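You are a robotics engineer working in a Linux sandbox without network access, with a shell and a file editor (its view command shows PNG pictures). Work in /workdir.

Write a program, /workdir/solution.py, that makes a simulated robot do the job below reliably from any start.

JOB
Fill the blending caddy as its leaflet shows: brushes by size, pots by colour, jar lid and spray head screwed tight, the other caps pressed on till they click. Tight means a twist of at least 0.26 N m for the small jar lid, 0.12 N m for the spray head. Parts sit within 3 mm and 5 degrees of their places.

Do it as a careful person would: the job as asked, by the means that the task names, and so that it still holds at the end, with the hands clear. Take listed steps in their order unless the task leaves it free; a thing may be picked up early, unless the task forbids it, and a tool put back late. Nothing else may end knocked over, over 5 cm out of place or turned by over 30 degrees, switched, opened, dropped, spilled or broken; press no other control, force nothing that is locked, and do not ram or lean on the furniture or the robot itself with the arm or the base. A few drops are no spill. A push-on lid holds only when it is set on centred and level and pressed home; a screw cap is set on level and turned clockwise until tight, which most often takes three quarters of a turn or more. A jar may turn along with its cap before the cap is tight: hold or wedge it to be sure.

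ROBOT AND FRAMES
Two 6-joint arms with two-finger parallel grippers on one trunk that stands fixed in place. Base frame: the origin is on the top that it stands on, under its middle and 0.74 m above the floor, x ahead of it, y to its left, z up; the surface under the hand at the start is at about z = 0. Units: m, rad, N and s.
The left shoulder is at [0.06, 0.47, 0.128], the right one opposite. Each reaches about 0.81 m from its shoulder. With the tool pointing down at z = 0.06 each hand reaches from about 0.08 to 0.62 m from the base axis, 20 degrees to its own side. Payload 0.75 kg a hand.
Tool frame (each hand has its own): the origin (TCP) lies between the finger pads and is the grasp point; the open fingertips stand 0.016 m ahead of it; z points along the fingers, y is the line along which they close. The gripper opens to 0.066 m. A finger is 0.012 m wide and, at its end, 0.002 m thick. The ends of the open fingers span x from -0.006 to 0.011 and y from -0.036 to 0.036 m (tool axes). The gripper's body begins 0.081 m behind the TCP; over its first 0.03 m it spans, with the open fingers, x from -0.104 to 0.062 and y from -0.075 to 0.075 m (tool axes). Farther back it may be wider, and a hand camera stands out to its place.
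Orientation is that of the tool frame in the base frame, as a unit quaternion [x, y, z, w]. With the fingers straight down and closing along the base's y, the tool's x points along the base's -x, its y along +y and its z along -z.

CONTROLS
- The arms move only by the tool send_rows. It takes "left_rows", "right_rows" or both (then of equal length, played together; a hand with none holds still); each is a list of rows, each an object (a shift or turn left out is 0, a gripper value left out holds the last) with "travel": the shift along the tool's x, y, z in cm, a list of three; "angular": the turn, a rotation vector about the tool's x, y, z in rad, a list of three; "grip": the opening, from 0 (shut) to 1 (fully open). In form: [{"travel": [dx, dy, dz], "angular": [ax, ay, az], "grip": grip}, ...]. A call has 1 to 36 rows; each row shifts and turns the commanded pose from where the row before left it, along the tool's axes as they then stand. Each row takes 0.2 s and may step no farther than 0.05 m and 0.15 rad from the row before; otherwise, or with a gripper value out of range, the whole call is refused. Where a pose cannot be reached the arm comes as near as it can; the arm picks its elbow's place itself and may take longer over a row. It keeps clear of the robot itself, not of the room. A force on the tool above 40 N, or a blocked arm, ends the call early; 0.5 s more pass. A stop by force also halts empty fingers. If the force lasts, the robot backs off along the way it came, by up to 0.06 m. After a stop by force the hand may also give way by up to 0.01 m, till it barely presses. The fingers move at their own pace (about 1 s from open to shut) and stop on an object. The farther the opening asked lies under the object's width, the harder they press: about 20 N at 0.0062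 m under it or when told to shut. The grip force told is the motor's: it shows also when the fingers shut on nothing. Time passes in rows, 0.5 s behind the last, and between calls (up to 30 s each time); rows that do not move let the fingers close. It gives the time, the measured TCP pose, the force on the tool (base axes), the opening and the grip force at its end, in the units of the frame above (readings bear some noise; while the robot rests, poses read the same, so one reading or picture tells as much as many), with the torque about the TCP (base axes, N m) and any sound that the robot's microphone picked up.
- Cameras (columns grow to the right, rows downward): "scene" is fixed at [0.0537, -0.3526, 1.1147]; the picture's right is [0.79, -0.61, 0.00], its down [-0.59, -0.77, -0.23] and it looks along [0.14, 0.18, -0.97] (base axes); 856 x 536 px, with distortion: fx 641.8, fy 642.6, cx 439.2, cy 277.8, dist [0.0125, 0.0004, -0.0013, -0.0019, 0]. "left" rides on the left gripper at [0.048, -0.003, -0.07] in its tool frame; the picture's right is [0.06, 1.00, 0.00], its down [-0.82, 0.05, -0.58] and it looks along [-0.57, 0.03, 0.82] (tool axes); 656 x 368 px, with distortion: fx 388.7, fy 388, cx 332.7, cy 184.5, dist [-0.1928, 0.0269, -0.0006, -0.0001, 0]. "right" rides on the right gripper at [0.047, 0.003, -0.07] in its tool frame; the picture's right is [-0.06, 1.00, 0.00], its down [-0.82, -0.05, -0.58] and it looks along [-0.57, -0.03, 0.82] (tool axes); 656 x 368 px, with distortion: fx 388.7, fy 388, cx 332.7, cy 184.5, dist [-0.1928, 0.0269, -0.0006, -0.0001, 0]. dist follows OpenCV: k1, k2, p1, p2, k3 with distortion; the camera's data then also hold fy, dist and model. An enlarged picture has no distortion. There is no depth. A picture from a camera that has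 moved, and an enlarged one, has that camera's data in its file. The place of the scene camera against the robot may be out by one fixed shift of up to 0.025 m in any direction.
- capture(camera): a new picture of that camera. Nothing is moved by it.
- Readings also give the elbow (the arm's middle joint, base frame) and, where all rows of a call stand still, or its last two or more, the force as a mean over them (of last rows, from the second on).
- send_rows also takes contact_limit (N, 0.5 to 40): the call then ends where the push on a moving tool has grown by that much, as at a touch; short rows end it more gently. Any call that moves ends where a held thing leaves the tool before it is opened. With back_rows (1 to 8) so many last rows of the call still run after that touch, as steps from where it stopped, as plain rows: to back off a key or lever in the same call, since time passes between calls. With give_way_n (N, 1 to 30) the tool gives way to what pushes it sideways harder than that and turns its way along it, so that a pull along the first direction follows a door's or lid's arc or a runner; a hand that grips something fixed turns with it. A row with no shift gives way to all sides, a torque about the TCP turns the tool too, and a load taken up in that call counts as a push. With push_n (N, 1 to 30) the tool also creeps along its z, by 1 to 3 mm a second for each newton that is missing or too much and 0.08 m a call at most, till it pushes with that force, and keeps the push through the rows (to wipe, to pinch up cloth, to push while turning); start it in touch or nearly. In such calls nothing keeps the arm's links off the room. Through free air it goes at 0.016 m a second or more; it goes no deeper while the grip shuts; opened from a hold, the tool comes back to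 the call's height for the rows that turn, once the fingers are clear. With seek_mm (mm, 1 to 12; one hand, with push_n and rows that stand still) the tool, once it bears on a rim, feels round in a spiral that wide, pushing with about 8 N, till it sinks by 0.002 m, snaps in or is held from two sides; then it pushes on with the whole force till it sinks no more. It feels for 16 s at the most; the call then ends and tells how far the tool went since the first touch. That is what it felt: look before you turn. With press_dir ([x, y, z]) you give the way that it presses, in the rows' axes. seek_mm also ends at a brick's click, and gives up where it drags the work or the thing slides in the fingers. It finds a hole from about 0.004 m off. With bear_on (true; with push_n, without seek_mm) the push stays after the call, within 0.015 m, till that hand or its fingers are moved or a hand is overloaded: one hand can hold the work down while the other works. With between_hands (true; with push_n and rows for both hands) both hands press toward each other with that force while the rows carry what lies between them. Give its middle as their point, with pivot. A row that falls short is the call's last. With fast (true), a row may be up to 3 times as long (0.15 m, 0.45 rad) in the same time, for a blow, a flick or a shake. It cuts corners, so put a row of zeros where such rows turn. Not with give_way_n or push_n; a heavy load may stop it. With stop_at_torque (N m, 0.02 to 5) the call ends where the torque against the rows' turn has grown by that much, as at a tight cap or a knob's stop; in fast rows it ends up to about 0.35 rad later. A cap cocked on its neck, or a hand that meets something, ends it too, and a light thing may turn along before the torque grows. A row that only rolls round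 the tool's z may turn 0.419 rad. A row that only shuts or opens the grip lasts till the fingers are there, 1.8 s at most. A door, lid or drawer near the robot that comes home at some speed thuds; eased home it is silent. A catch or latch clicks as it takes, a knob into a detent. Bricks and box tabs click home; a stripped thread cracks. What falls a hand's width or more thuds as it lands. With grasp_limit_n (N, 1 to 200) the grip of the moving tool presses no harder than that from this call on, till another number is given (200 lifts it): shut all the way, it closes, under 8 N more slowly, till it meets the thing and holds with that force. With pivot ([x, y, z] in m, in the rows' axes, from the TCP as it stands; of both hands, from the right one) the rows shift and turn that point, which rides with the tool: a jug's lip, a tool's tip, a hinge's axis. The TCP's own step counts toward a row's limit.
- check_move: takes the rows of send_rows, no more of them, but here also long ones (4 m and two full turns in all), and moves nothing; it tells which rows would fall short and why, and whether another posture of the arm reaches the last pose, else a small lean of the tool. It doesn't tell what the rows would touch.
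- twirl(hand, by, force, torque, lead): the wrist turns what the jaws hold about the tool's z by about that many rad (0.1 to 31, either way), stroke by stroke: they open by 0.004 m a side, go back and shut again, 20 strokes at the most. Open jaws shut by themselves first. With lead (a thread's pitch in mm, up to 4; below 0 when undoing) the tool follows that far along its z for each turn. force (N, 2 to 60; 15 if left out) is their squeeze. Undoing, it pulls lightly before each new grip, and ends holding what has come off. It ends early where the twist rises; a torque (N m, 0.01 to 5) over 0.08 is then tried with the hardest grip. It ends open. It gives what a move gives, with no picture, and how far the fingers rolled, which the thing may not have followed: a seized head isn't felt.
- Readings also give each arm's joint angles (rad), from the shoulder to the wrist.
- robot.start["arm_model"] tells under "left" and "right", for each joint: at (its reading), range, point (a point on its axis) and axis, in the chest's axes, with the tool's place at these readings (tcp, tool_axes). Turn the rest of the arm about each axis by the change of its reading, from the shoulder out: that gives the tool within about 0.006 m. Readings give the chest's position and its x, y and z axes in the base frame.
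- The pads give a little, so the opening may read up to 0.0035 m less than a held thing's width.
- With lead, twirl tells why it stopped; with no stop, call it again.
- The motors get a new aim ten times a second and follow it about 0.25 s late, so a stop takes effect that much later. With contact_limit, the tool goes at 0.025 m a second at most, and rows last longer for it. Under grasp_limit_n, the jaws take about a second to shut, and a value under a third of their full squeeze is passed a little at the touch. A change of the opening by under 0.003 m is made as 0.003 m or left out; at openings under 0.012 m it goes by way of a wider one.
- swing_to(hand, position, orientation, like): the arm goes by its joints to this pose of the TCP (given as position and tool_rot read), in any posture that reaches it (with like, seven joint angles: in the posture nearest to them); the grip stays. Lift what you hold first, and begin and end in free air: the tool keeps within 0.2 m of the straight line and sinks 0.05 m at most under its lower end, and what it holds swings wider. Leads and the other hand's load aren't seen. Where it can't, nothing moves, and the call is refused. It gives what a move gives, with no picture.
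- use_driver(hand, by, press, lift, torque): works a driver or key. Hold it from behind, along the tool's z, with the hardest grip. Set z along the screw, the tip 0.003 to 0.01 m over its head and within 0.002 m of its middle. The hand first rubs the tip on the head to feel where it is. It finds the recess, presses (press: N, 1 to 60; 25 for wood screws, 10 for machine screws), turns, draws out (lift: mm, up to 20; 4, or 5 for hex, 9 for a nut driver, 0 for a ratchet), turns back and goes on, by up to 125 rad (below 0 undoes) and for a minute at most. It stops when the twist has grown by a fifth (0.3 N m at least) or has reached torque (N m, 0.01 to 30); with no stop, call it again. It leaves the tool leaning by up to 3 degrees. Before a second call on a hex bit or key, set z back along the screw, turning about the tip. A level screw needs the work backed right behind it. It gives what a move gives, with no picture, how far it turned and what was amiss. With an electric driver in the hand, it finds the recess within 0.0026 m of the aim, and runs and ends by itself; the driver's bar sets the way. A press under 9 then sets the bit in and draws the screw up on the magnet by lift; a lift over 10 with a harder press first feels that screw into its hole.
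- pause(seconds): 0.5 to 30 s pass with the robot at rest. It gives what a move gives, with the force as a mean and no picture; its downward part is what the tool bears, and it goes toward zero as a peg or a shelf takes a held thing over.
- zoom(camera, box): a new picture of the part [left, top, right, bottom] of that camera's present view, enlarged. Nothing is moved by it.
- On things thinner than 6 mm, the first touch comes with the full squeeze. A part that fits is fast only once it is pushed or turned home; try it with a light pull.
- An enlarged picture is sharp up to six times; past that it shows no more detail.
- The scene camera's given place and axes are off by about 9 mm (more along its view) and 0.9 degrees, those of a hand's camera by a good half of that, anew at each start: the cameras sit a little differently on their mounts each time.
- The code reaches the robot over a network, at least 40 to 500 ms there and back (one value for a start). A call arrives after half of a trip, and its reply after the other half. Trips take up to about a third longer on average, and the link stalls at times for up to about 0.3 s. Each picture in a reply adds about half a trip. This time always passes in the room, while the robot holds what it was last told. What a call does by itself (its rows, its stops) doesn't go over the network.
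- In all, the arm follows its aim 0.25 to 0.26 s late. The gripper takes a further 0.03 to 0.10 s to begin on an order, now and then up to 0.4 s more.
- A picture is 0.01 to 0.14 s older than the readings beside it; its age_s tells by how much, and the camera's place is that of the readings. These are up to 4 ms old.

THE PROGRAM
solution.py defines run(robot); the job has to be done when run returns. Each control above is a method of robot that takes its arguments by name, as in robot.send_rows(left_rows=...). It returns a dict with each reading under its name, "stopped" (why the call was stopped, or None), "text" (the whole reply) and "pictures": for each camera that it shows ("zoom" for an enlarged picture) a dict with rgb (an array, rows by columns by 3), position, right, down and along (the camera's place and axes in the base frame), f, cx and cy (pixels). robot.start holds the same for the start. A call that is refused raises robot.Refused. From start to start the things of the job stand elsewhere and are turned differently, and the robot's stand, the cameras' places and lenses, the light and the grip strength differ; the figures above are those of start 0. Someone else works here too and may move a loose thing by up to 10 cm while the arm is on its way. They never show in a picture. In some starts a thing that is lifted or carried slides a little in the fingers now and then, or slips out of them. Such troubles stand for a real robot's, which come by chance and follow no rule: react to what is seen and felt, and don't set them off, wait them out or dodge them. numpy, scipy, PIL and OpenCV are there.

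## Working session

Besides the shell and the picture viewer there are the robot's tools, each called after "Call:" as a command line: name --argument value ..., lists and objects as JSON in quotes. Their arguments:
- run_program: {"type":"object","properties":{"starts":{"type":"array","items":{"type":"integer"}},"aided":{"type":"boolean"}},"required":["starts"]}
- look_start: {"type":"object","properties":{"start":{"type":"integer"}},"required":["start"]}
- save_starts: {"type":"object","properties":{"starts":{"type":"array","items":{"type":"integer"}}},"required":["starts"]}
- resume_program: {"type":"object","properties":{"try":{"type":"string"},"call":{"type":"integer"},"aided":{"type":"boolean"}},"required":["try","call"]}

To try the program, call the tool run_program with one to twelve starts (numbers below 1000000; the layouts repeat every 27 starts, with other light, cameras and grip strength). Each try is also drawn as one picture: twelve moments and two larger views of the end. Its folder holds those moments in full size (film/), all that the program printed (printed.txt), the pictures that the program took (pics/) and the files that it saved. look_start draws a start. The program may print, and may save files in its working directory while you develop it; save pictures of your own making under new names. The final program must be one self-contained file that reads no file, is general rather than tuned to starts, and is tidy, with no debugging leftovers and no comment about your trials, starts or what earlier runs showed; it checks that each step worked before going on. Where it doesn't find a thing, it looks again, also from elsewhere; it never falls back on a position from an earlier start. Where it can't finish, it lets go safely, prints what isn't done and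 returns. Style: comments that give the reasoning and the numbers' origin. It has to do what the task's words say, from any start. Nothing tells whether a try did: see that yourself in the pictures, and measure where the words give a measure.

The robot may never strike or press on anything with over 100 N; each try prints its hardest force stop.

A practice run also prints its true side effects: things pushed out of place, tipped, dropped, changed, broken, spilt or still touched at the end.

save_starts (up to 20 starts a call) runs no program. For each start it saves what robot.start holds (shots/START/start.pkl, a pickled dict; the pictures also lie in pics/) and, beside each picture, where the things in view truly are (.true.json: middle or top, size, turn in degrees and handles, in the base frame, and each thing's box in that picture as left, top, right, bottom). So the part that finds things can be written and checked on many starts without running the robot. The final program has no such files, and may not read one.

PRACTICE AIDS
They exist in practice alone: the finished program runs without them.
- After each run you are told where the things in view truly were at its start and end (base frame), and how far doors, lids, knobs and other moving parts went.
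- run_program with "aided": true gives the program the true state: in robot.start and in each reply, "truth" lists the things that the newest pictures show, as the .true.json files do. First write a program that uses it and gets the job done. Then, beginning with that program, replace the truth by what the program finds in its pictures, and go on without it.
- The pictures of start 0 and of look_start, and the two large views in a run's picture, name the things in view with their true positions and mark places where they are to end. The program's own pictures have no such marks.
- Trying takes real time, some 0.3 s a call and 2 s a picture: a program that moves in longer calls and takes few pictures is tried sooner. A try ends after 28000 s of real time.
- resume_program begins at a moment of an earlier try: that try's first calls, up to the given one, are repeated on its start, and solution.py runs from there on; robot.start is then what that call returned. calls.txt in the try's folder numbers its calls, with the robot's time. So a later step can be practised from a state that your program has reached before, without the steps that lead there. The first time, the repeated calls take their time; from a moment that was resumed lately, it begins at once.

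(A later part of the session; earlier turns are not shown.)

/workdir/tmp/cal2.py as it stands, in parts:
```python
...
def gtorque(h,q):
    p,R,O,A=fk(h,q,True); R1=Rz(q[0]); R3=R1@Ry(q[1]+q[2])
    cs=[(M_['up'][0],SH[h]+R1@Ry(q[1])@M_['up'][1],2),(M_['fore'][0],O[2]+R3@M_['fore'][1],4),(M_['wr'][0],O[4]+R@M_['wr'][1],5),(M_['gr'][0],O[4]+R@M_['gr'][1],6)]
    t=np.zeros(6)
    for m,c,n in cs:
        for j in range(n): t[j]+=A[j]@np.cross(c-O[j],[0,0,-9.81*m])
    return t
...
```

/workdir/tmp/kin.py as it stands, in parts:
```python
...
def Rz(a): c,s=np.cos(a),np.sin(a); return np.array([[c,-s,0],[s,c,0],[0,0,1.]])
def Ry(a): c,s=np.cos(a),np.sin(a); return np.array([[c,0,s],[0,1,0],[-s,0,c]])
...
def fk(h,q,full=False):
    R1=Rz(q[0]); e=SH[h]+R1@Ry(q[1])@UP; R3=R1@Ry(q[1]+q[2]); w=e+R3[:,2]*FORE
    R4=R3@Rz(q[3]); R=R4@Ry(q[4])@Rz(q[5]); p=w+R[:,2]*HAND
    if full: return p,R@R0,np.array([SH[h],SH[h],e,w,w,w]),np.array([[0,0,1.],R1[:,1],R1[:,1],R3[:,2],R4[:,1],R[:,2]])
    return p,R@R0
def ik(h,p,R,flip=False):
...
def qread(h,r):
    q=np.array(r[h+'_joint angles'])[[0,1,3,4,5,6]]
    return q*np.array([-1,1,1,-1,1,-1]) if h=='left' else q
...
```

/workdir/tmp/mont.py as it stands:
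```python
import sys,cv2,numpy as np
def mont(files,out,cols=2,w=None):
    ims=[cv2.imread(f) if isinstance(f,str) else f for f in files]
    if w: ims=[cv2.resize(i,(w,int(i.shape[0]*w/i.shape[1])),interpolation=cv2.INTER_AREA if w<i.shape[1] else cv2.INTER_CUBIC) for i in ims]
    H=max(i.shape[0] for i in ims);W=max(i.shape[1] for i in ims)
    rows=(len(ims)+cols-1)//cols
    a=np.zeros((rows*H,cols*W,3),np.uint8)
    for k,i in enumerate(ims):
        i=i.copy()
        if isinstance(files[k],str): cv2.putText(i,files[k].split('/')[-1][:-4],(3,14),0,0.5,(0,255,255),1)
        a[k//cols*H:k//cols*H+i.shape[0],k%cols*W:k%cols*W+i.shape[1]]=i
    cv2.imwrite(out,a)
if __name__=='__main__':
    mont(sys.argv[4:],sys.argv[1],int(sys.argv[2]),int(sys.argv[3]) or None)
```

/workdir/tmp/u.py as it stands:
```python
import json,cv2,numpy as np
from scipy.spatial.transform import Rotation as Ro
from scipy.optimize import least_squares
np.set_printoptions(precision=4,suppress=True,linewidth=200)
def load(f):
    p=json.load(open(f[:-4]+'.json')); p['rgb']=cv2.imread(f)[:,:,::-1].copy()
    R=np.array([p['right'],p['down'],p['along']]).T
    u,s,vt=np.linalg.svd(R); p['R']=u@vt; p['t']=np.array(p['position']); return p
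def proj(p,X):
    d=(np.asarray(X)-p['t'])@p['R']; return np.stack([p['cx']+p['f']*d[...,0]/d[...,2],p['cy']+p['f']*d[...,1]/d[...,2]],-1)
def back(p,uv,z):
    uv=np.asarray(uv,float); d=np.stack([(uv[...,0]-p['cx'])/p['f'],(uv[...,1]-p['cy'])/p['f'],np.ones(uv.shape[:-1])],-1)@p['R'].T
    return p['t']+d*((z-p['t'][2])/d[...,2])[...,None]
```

```bash
cd /workdir; P=$(ls -d runs/* | tail -1); cat $P/printed.txt; ls $P/pics | grep png;  python3 tmp/mont.py tmp/a.png 2 0 $(ls $P/pics/*zoom.png | head -4) $(ls $P/pics/*right.png | tail -2)
```

```text
[1.05169159 0.35063981 2.18534698 2.9986173  1.05729346 2.90533212]
[0.3019, -0.0007, 0.1549] [-0.463, 0.5, 0.304, 0.665]
0.0331
[ 1.05108808  0.3510075   2.18523052  2.99684224  1.0581819  -1.80616468]
[0.3013, -0.0014, 0.1524] [0.025, 0.682, 0.684, 0.258]
[ 1.05126646  0.35154887  2.1852283   2.99750144  1.05956983 -0.54993415]
[0.3003, -0.0011, 0.1518] [0.42, 0.539, 0.704, -0.194]
Traceback (most recent call last):
  File "solution.py", line 48, in run
    z([.06,-.35,.25],400)
    ~^^^^^^^^^^^^^^^^^^^^
  File "solution.py", line 35, in z
    robot.zoom(camera='scene',box=[int(x-w/2),int(y-h/2),int(x+w/2),int(y+h/2)])
    ~~~~~~~~~~^^^^^^^^^^^^^^^^^^^^^^^^^^^^^^^^^^^^^^^^^^^^^^^^^^^^^^^^^^^^^^^^^^
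Refused: 882 is not a number from 0 to 856
000_left.png
000_right.png
000_scene.png
004_zoom.png
006_zoom.png
007_right.png
009_right.png
013_zoom.png
015_zoom.png
```

View /workdir/tmp/a.png

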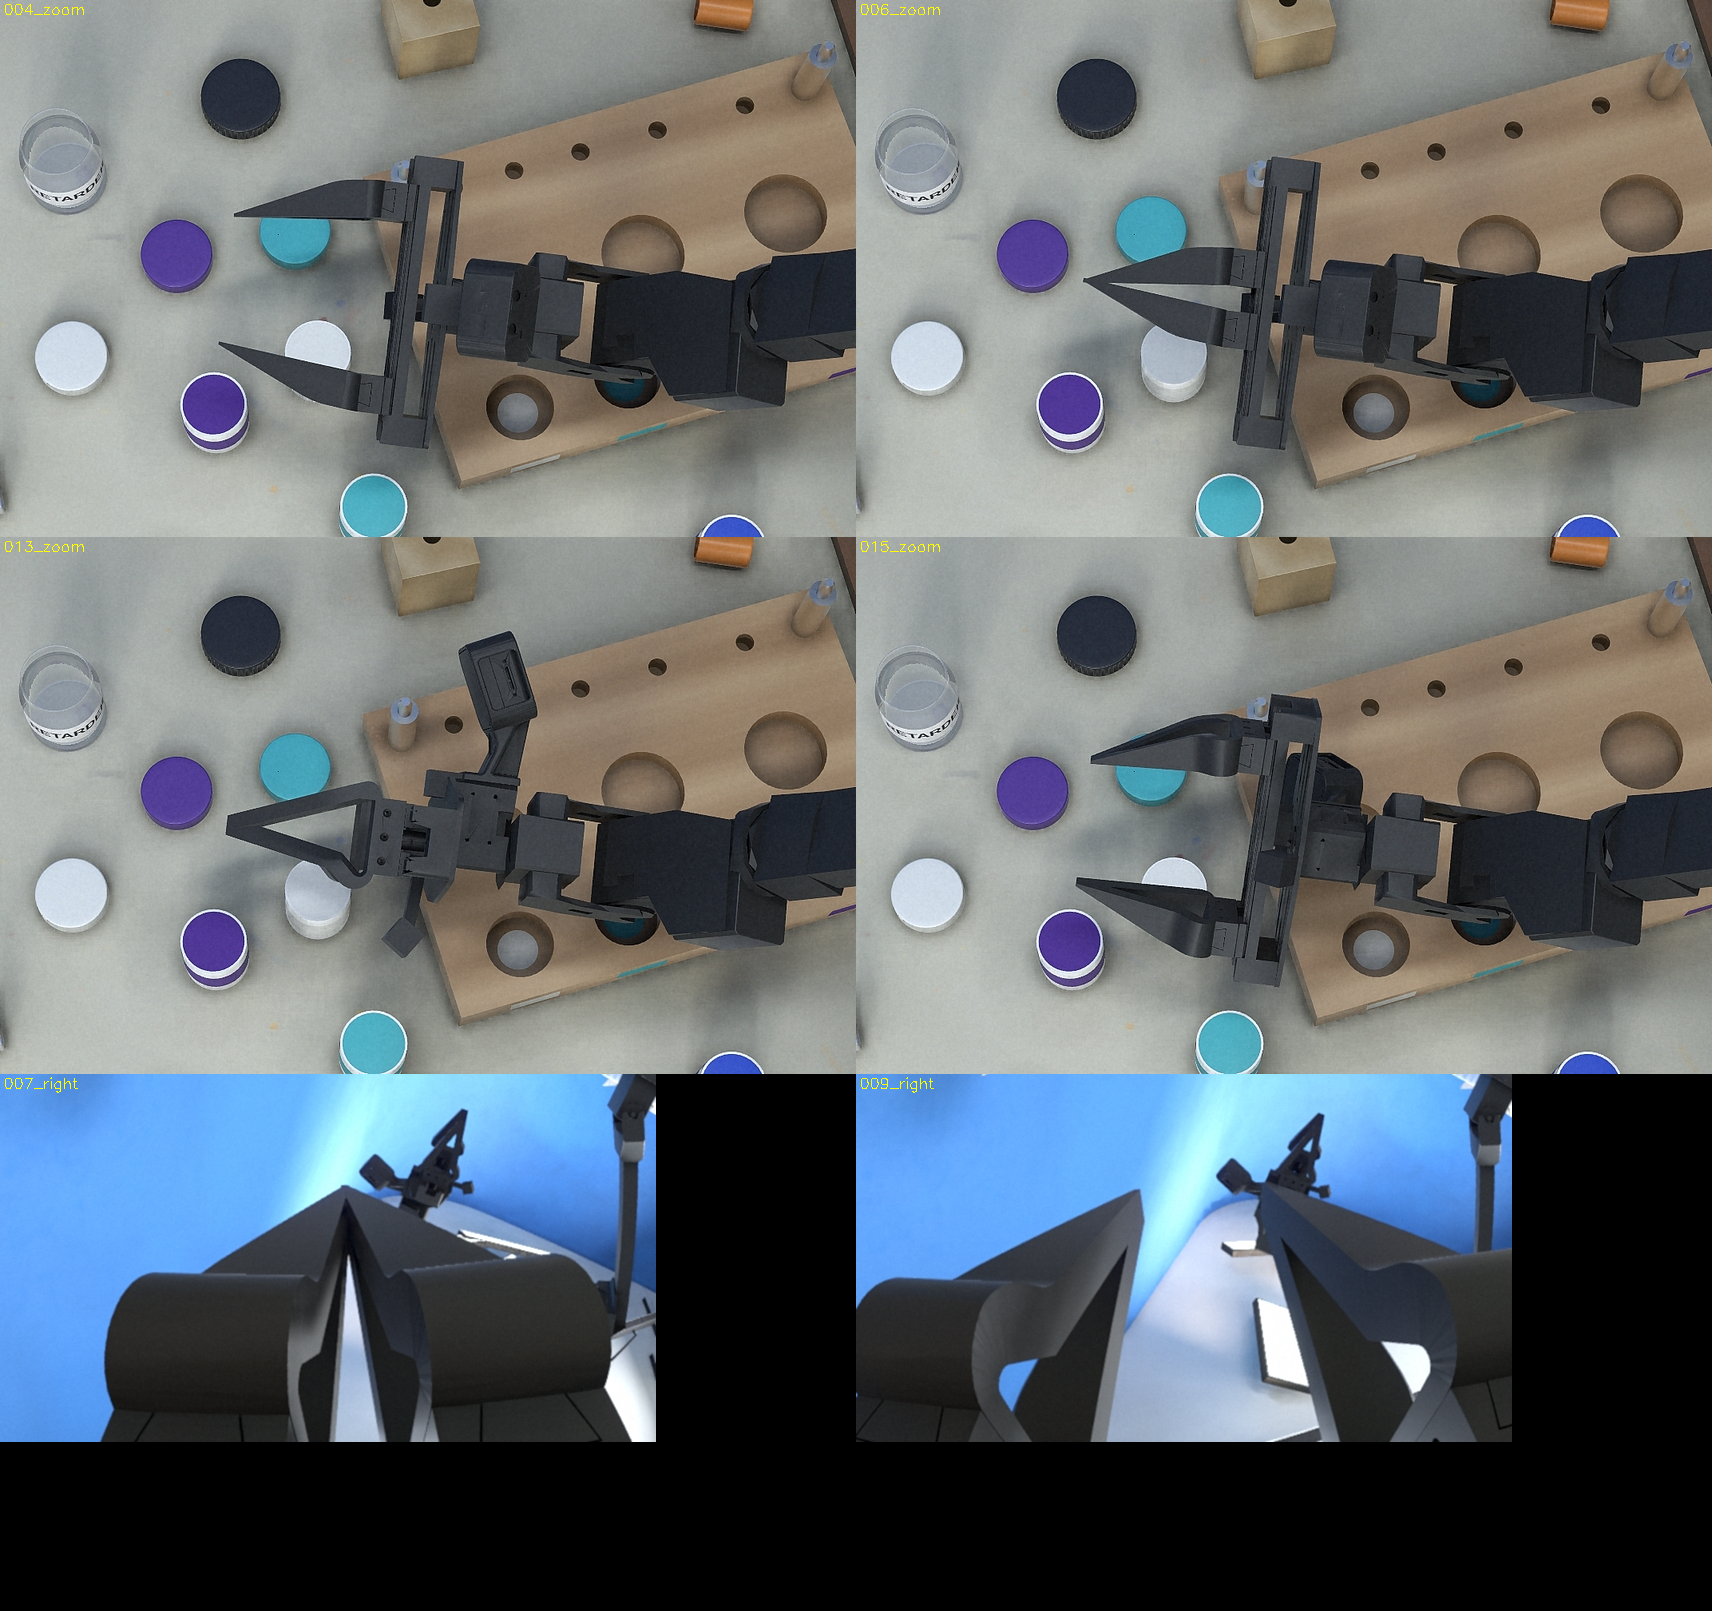

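```bash
cd /workdir
python3 - <<'E'
import sys; sys.path.insert(0,'tmp')
from cal2 import *
for s in (2,25):
  tr,log=pickle.load(open(f'runs/008_start{s}/cal.pkl','rb'))
  for h in ('right','left'):
    E=[];T=[];S=[];TF=[]
    for i,l in enumerate(log):
        if l['h']!=h or i==0 or log[i-1]['h']!=h: continue
        r=l['r'];q=qread(h,r);qc=ik(h,*l['cmd']); q0=qread(h,log[i-1]['r'])
        if abs(q-qc).max()>.06 or (h=='right' and q[1]<-.34): continue
        p,R,O,A=fk(h,q,True); F=np.array(r[h+'_ft_force']);M=np.array(r[h+'_moment'])
        E.append(q-qc);T.append(gtorque(h,q));S.append(np.sign(q-q0));TF.append([A[j]@(np.cross(p-O[j],F)+M) for j in range(6)])
    E,T,S,TF=map(np.array,(E,T,S,TF)); print(s,h,len(E))
    for j in range(6):
        X=np.c_[np.ones(len(E)),T[:,j],S[:,j],S[:,j]*abs(T[:,j])]; c=np.linalg.lstsq(X,E[:,j],rcond=1e-4)[0]
        X2=np.c_[np.ones(len(E)),T[:,j],TF[:,j]]; c2=np.linalg.lstsq(X2,E[:,j],rcond=1e-4)[0]
        print(j,'mrad',(c*1e3).round(2),'res',((E[:,j]-X@c).std()*1e3).round(2),'| via force',(c2*1e3).round(2),((E[:,j]-X2@c2).std()*1e3).round(2),'tau rng',T[:,j].min().round(2),T[:,j].max().round(2),'TF',(TF[:,j]*S[:,j]).mean().round(2))
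E
```

```text
2 right 58
0 mrad [-0.05  0.   -3.6   0.  ] res 1.42 | via force [-0.55  0.    0.53] 3.83 tau rng 0.0 0.0 TF -0.04
1 mrad [ 2.12  2.71 -3.77 -1.16] res 2.37 | via force [12.51  0.17 -1.72] 8.4 tau rng 2.26 7.71 TF 0.26
2 mrad [-5.66  4.71  1.26 -2.27] res 2.52 | via force [-13.46   7.02   2.39] 3.02 tau rng 2.82 3.58 TF -2.36
3 mrad [-0.32 16.44 -1.32  0.2 ] res 2.36 | via force [-0.09 19.84  1.79] 2.54 tau rng -0.45 0.45 TF -0.01
4 mrad [ 0.   10.21 -0.86  1.03] res 2.72 | via force [-0.24 11.86  0.26] 2.77 tau rng -0.28 0.33 TF 0.73
5 mrad [ -1.68 -10.69  -7.21  37.91] res 2.8 | via force [-1.38  5.72 54.14] 2.97 tau rng -0.04 0.04 TF -0.11
2 left 29
0 mrad [ 0.17  0.   -3.79  0.  ] res 1.63 | via force [0.63 0.   2.22] 3.7 tau rng 0.0 0.0 TF -0.27
1 mrad [10.65  1.52  6.74 -2.78] res 2.05 | via force [47.21 -3.68 -5.83] 9.01 tau rng 4.31 7.96 TF 0.19
2 mrad [ 60.89 -14.7  -35.34   8.69] res 3.7 | via force [ 57.78 -13.73   2.06] 3.78 tau rng 3.1 3.73 TF -2.58
3 mrad [-0.67 11.69  0.04 -3.85] res 5.64 | via force [-0.8  13.83  0.09] 5.68 tau rng -0.48 0.37 TF -0.08
4 mrad [-2.67 21.86 -2.16  7.08] res 2.48 | via force [-3.25 22.65 -0.1 ] 2.71 tau rng -0.12 0.41 TF 1.01
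5 mrad [  1.77 -22.62  -6.76  29.67] res 5.63 | via force [  1.26 -10.49  42.15] 6.88 tau rng -0.03 0.04 TF -0.1
25 right 51
0 mrad [ 0.09  0.   -4.76  0.  ] res 1.77 | via force [-0.12  0.    1.05] 5.02 tau rng 0.0 0.0 TF -0.16
1 mrad [ 1.54  2.8  -4.55 -1.11] res 2.06 | via force [16.4  -0.6  -1.89] 7.86 tau rng 2.3 7.53 TF 0.33
2 mrad [ 1.96  2.28 -1.35 -2.1 ] res 2.8 | via force [4.49 1.33 2.73] 4.03 tau rng 2.81 3.46 TF -2.61
3 mrad [ 0.01 12.95 -1.62 -1.15] res 2.17 | via force [-0.17 18.86  1.2 ] 2.53 tau rng -0.4 0.52 TF -0.01
4 mrad [ 0.71 20.47 -2.01 13.57] res 3.16 | via force [ 0.62 16.57 -0.16] 3.34 tau rng -0.35 0.28 TF 0.31
5 mrad [ -2.17 -32.1   -4.05 -74.81] res 2.81 | via force [ -1.98 -49.41  62.27] 2.9 tau rng -0.03 0.04 TF -0.08
25 left 29
0 mrad [ 0.16  0.   -4.57  0.  ] res 1.5 | via force [0.03 0.   1.48] 4.61 tau rng 0.0 0.0 TF -0.32
1 mrad [-1.59  3.27 -8.98 -0.48] res 2.45 | via force [46.75 -4.17 -2.88] 8.6 tau rng 4.13 8.45 TF 0.27
2 mrad [ 27.26  -5.   -41.9   10.18] res 3.14 | via force [23.33 -3.53  2.1 ] 4.85 tau rng 3.04 3.72 TF -2.53
3 mrad [-0.58 16.77 -1.7   1.59] res 2.14 | via force [-0.5  18.39  2.14] 2.42 tau rng -0.47 0.47 TF -0.09
4 mrad [-1.38  8.99 -1.81  3.79] res 3.42 | via force [-1.9  11.    0.12] 3.61 tau rng -0.13 0.43 TF 0.8
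5 mrad [ -0.38  18.41  -3.01 -86.72] res 2.67 | via force [-0.5  20.6  44.77] 2.92 tau rng -0.05 0.04 TF -0.1
```

```bash
cd /workdir; (cat tmp/kin.py; cat <<'E'
import pickle
def run(robot):
    rng=np.random.default_rng(1); log=[]; h='right'
    robot.swing_to(hand='left',position=[0.25,0.6,0.25],orientation=[0,1,0,0])
    q=ik(h,np.array([.3,-.25,.25]),Ry(np.pi)); C=list(fk(h,q))
    robot.swing_to(hand=h,position=C[0].tolist(),orientation=Ro.from_matrix(C[1]).as_quat().tolist())
    def go(q0,q1,n,hold=1):
        rows=[]
        for s in list(np.arange(1,n+1)/n)+[1]*hold:
            p,R=fk(h,q0+(q1-q0)*s); rows.append({'travel':(C[1].T@(p-C[0])*100).tolist(),'angular':Ro.from_matrix(C[1].T@R).as_rotvec().tolist()}); C[:]=p,R
        return robot.send_rows(right_rows=rows)
    k=0
    while k<25:
        R=Ro.from_rotvec(np.r_[rng.normal(size=2)*0.45,0]).as_matrix()@Rz(rng.uniform(-1.5,1.5))@Ry(np.pi)
        p=np.array([rng.uniform(.15,.42),rng.uniform(-.35,.15),rng.uniform(.14,.22)]); q1=ik(h,p,R)
        if q1 is None or q1[1]<-.2 or q1[2]<.5 or q1[4]<.5 or abs(q1[3])>1.3 or abs(q1[5])>2.7 or q1[4]>2.05 or R[2,2]>-.7 or q1[0]>1.3: continue
        k+=1; s=rng.choice([-1,1],6)*.025
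        go(q,q1-s,min(35,int(abs(q1-s-q).sum()/.12)+3))
        for a,b,sg in ((q1-s,q1,1),(q1,q1+s,1),(q1+s,q1,-1)):
            r=go(a,b,4); r2=robot.pause(seconds=2) if b is q1 else None
            log.append((b,np.sign(s)*sg,r,r2))
        q=q1
    pickle.dump(log,open('fr.pkl','wb'))
E
) > solution.py
```

```text
(no output)
```

Call:
run_program --starts '[8,3]'

```text
start 8: the program ran to its end; ended at 401 s after 152 calls; force stops 0; side effects: none; picture: runs/010_start8/film.png
truly, at the start (base frame, m): blending caddy middle [0.295, -0.27, 0.045], turned -90.0 degrees; white paint pot middle [0.275, -0.071, 0.022], turned -47.0 degrees; teal paint pot middle [0.076, -0.084, 0.022], turned -55.0 degrees; blue paint pot middle [0.159, -0.061, 0.022], turned 132.0 degrees; purple paint pot middle [0.297, 0.0, 0.022], turned -96.0 degrees; small mist bottle middle [0.522, -0.255, 0.037], turned -86.0 degrees; small retarder jar middle [0.534, 0.107, 0.031], turned -168.0 degrees; rinse cup middle [0.648, -0.087, 0.033], turned -111.0 degrees; brush bridge middle [0.361, -0.45, 0.005], turned -1.0 degrees; white blending brush middle [0.366, -0.606, 0.018], turned 90.0 degrees; green blending brush middle [0.367, -0.503, 0.019], turned 90.0 degrees; blue blending brush middle [0.368, -0.713, 0.02], turned 90.0 degrees; red blending brush middle [0.371, -0.556, 0.021], turned 90.0 degrees; black blending brush middle [0.374, -0.66, 0.021], turned 90.0 degrees; white pot lid middle [0.176, 0.046, 0.006], turned -106.0 degrees; teal pot lid middle [0.355, -0.08, 0.006], turned -90.0 degrees
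truly, at the end (base frame, m): blending caddy middle [0.295, -0.27, 0.045], turned -90.0 degrees; white paint pot middle [0.275, -0.071, 0.022], turned -47.0 degrees; teal paint pot middle [0.076, -0.084, 0.022], turned -55.0 degrees; blue paint pot middle [0.159, -0.061, 0.022], turned 132.0 degrees; purple paint pot middle [0.297, 0.0, 0.022], turned -96.0 degrees; small mist bottle middle [0.522, -0.255, 0.037], turned -86.0 degrees; small retarder jar middle [0.534, 0.107, 0.031], turned -168.0 degrees; rinse cup middle [0.648, -0.087, 0.033], turned -111.0 degrees; brush bridge middle [0.361, -0.45, 0.005], turned -1.0 degrees; white blending brush middle [0.366, -0.606, 0.018], turned 90.0 degrees; green blending brush middle [0.367, -0.503, 0.019], turned 90.0 degrees; blue blending brush middle [0.368, -0.713, 0.02], turned 90.0 degrees; red blending brush middle [0.371, -0.556, 0.021], turned 90.0 degrees; black blending brush middle [0.374, -0.66, 0.021], turned 90.0 degrees; white pot lid middle [0.176, 0.046, 0.006], turned -106.0 degrees; teal pot lid middle [0.355, -0.08, 0.006], turned -90.0 degrees

start 3: the program ran to its end; ended at 430 s after 152 calls; force stops 0; side effects: none; picture: runs/010_start3/film.png
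truly, at the start (base frame, m): blending caddy middle [0.256, -0.122, 0.045], turned -94.0 degrees; white paint pot middle [0.191, 0.068, 0.022], turned -170.0 degrees; teal paint pot middle [0.157, 0.129, 0.022], turned 7.0 degrees; blue paint pot middle [0.051, -0.102, 0.022], turned -154.0 degrees; purple paint pot middle [0.134, 0.069, 0.022], turned -87.0 degrees; small mist bottle middle [0.55, 0.081, 0.037], turned -28.0 degrees; small retarder jar middle [0.385, 0.235, 0.031], turned 24.0 degrees; rinse cup middle [0.521, -0.058, 0.033], turned -119.0 degrees; brush bridge middle [0.259, -0.313, 0.005], turned 0.0 degrees; white blending brush middle [0.32, -0.469, 0.018], turned 89.0 degrees; green blending brush middle [0.324, -0.366, 0.019], turned 89.0 degrees; blue blending brush middle [0.32, -0.576, 0.02], turned 89.0 degrees; red blending brush middle [0.327, -0.419, 0.021], turned 89.0 degrees; black blending brush middle [0.327, -0.523, 0.021], turned 89.0 degrees; white pot lid middle [0.214, 0.229, 0.006], turned -88.0 degrees; teal pot lid middle [0.36, 0.076, 0.006], turned -94.0 degrees
truly, at the end (base frame, m): blending caddy middle [0.256, -0.122, 0.045], turned -94.0 degrees; white paint pot middle [0.191, 0.068, 0.022], turned -170.0 degrees; teal paint pot middle [0.157, 0.129, 0.022], turned 7.0 degrees; blue paint pot middle [0.051, -0.102, 0.022], turned -154.0 degrees; purple paint pot middle [0.134, 0.069, 0.022], turned -87.0 degrees; small mist bottle middle [0.55, 0.081, 0.037], turned -28.0 degrees; small retarder jar middle [0.385, 0.235, 0.031], turned 24.0 degrees; rinse cup middle [0.521, -0.058, 0.033], turned -119.0 degrees; brush bridge middle [0.259, -0.313, 0.005], turned 0.0 degrees; white blending brush middle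 [0.32, -0.469, 0.018], turned 89.0 degrees; green blending brush middle [0.324, -0.366, 0.019], turned 89.0 degrees; blue blending brush middle [0.32, -0.576, 0.02], turned 89.0 degrees; red blending brush middle [0.327, -0.419, 0.021], turned 89.0 degrees; black blending brush middle [0.327, -0.523, 0.021], turned 89.0 degrees; white pot lid middle [0.214, 0.229, 0.006], turned -88.0 degrees; teal pot lid middle [0.36, 0.076, 0.006], turned -94.0 degrees
```

```bash
cd /workdir; python3 - <<'E'
import sys,glob; sys.path.insert(0,'tmp')
from cal2 import *
h='right'
def qf(r):
    q=qread(h,r); p=np.array(r[h+'_position']); Rr=Ro.from_quat(r[h+'_tool_rot']).as_matrix()
    f=lambda x: np.r_[(x-q)/.0005,(fk(h,x)[0]-p)/.00005,Ro.from_matrix(fk(h,x)[1]@Rr.T).as_rotvec()/.0006]
    return least_squares(f,q).x
for d in sorted(glob.glob('runs/010_*')):
    log=pickle.load(open(d+'/fr.pkl','rb')); print(d)
    E=np.array([qf(r)-b for b,s,r,r2 in log]);S=np.array([l[1] for l in log]);T=np.array([gtorque(h,l[0]) for l in log])
    cr=np.array([(qf(r2)-qf(r))*s for b,s,r,r2 in log if r2]); print('creep',cr.mean(0)*1e3,cr.std(0)*1e3)
    for j in range(6):
        X=np.c_[np.ones(len(E)),T[:,j],S[:,j],S[:,j]*abs(T[:,j])]
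        if j==5: X[:,[1,3]]=0
        c=np.linalg.lstsq(X,E[:,j],rcond=1e-4)[0]; X2=X[:,1:]; c2=np.linalg.lstsq(X2,E[:,j],rcond=1e-4)[0]
        print(j,'mrad',(c*1e3).round(2),'res',((E[:,j]-X@c).std()*1e3).round(2),(c2*1e3).round(2),((E[:,j]-X2@c2).std()*1e3).round(2))
    print('F',np.array([l[2]['right_ft_force'] for l in log[:6]]).tolist(), [l[2]['stopped'] for l in log if l[2]['stopped']])
E
```

```text
runs/010_start3
creep [0.3459 0.8755 1.2765 0.2211 0.2211 0.3685] [0.3916 0.587  0.7768 0.5342 0.6619 0.7289]
0 mrad [-0.18  0.   -4.21  0.  ] res 1.97 [ 0.   -4.18  0.  ] 1.97
1 mrad [-1.25  2.89 -5.55 -0.91] res 3.18 [ 2.67 -5.57 -0.9 ] 3.19
2 mrad [ 24.28  -3.86 -12.51   1.65] res 4.55 [  3.61 -11.11   1.22] 4.72
3 mrad [ 0.52 12.29 -2.66 -0.05] res 2.23 [11.83 -2.69 -0.22] 2.23
4 mrad [-0.5  11.13 -2.43  3.57] res 3.42 [10.67 -2.45  3.59] 3.42
5 mrad [-0.05  0.   -5.    0.  ] res 3.18 [ 0. -5.  0.] 3.18
F [[-11.1, -6.9, -3.5], [-11.2, -5.7, -2.9], [10.3, 5.5, 1.6], [4.7, 14.4, 1.4], [5.9, 16.6, 1.1], [-2.6, -8.7, -4.4]] []
runs/010_start8
creep [0.463  0.6858 1.4178 0.2334 0.5612 0.2899] [0.3867 0.4142 1.0365 0.5657 1.3395 0.6422]
0 mrad [-0.32  0.   -5.05  0.  ] res 1.49 [ 0.   -5.02  0.  ] 1.49
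1 mrad [ 0.25  2.64 -6.22 -0.78] res 2.35 [ 2.68 -6.21 -0.78] 2.35
2 mrad [ -0.46   3.63 -14.53   2.17] res 3.21 [  3.48 -14.56   2.18] 3.21
3 mrad [ 0.75 11.68 -1.68 -2.84] res 2.41 [11.02 -1.72 -3.09] 2.42
4 mrad [ 0.13  6.45 -1.93 -1.37] res 2.75 [ 6.58 -1.93 -1.37] 2.75
5 mrad [ 0.11  0.   -5.18  0.  ] res 2.88 [ 0.   -5.18  0.  ] 2.88
F [[-11.0, -6.1, -3.8], [-11.8, -6.2, -3.4], [14.0, 7.0, 1.3], [2.8, 12.3, 3.5], [7.1, 18.5, 3.4], [-5.2, -13.7, -4.1]] []
```

```bash
cd /workdir; ls; ls tmp runs
```

```text
pics
runs
shots
solution.py
start0
tmp
runs:
002_start1
004_start4
005_start4
006_start4
007_start6
007_start7
008_start2
008_start25
009_start10
010_start3
010_start8

tmp:
a.png
b.png
c.png
cal1.py
cal2.pkl
cal2.py
cal25.pkl
kin.py
mont.py
sc0.png
sc1.png
sc2.png
sc3.png
sc4.png
sc5.png
sc6.png
sc7.png
sc8.png
sc9.png
tr.py
u.py
```

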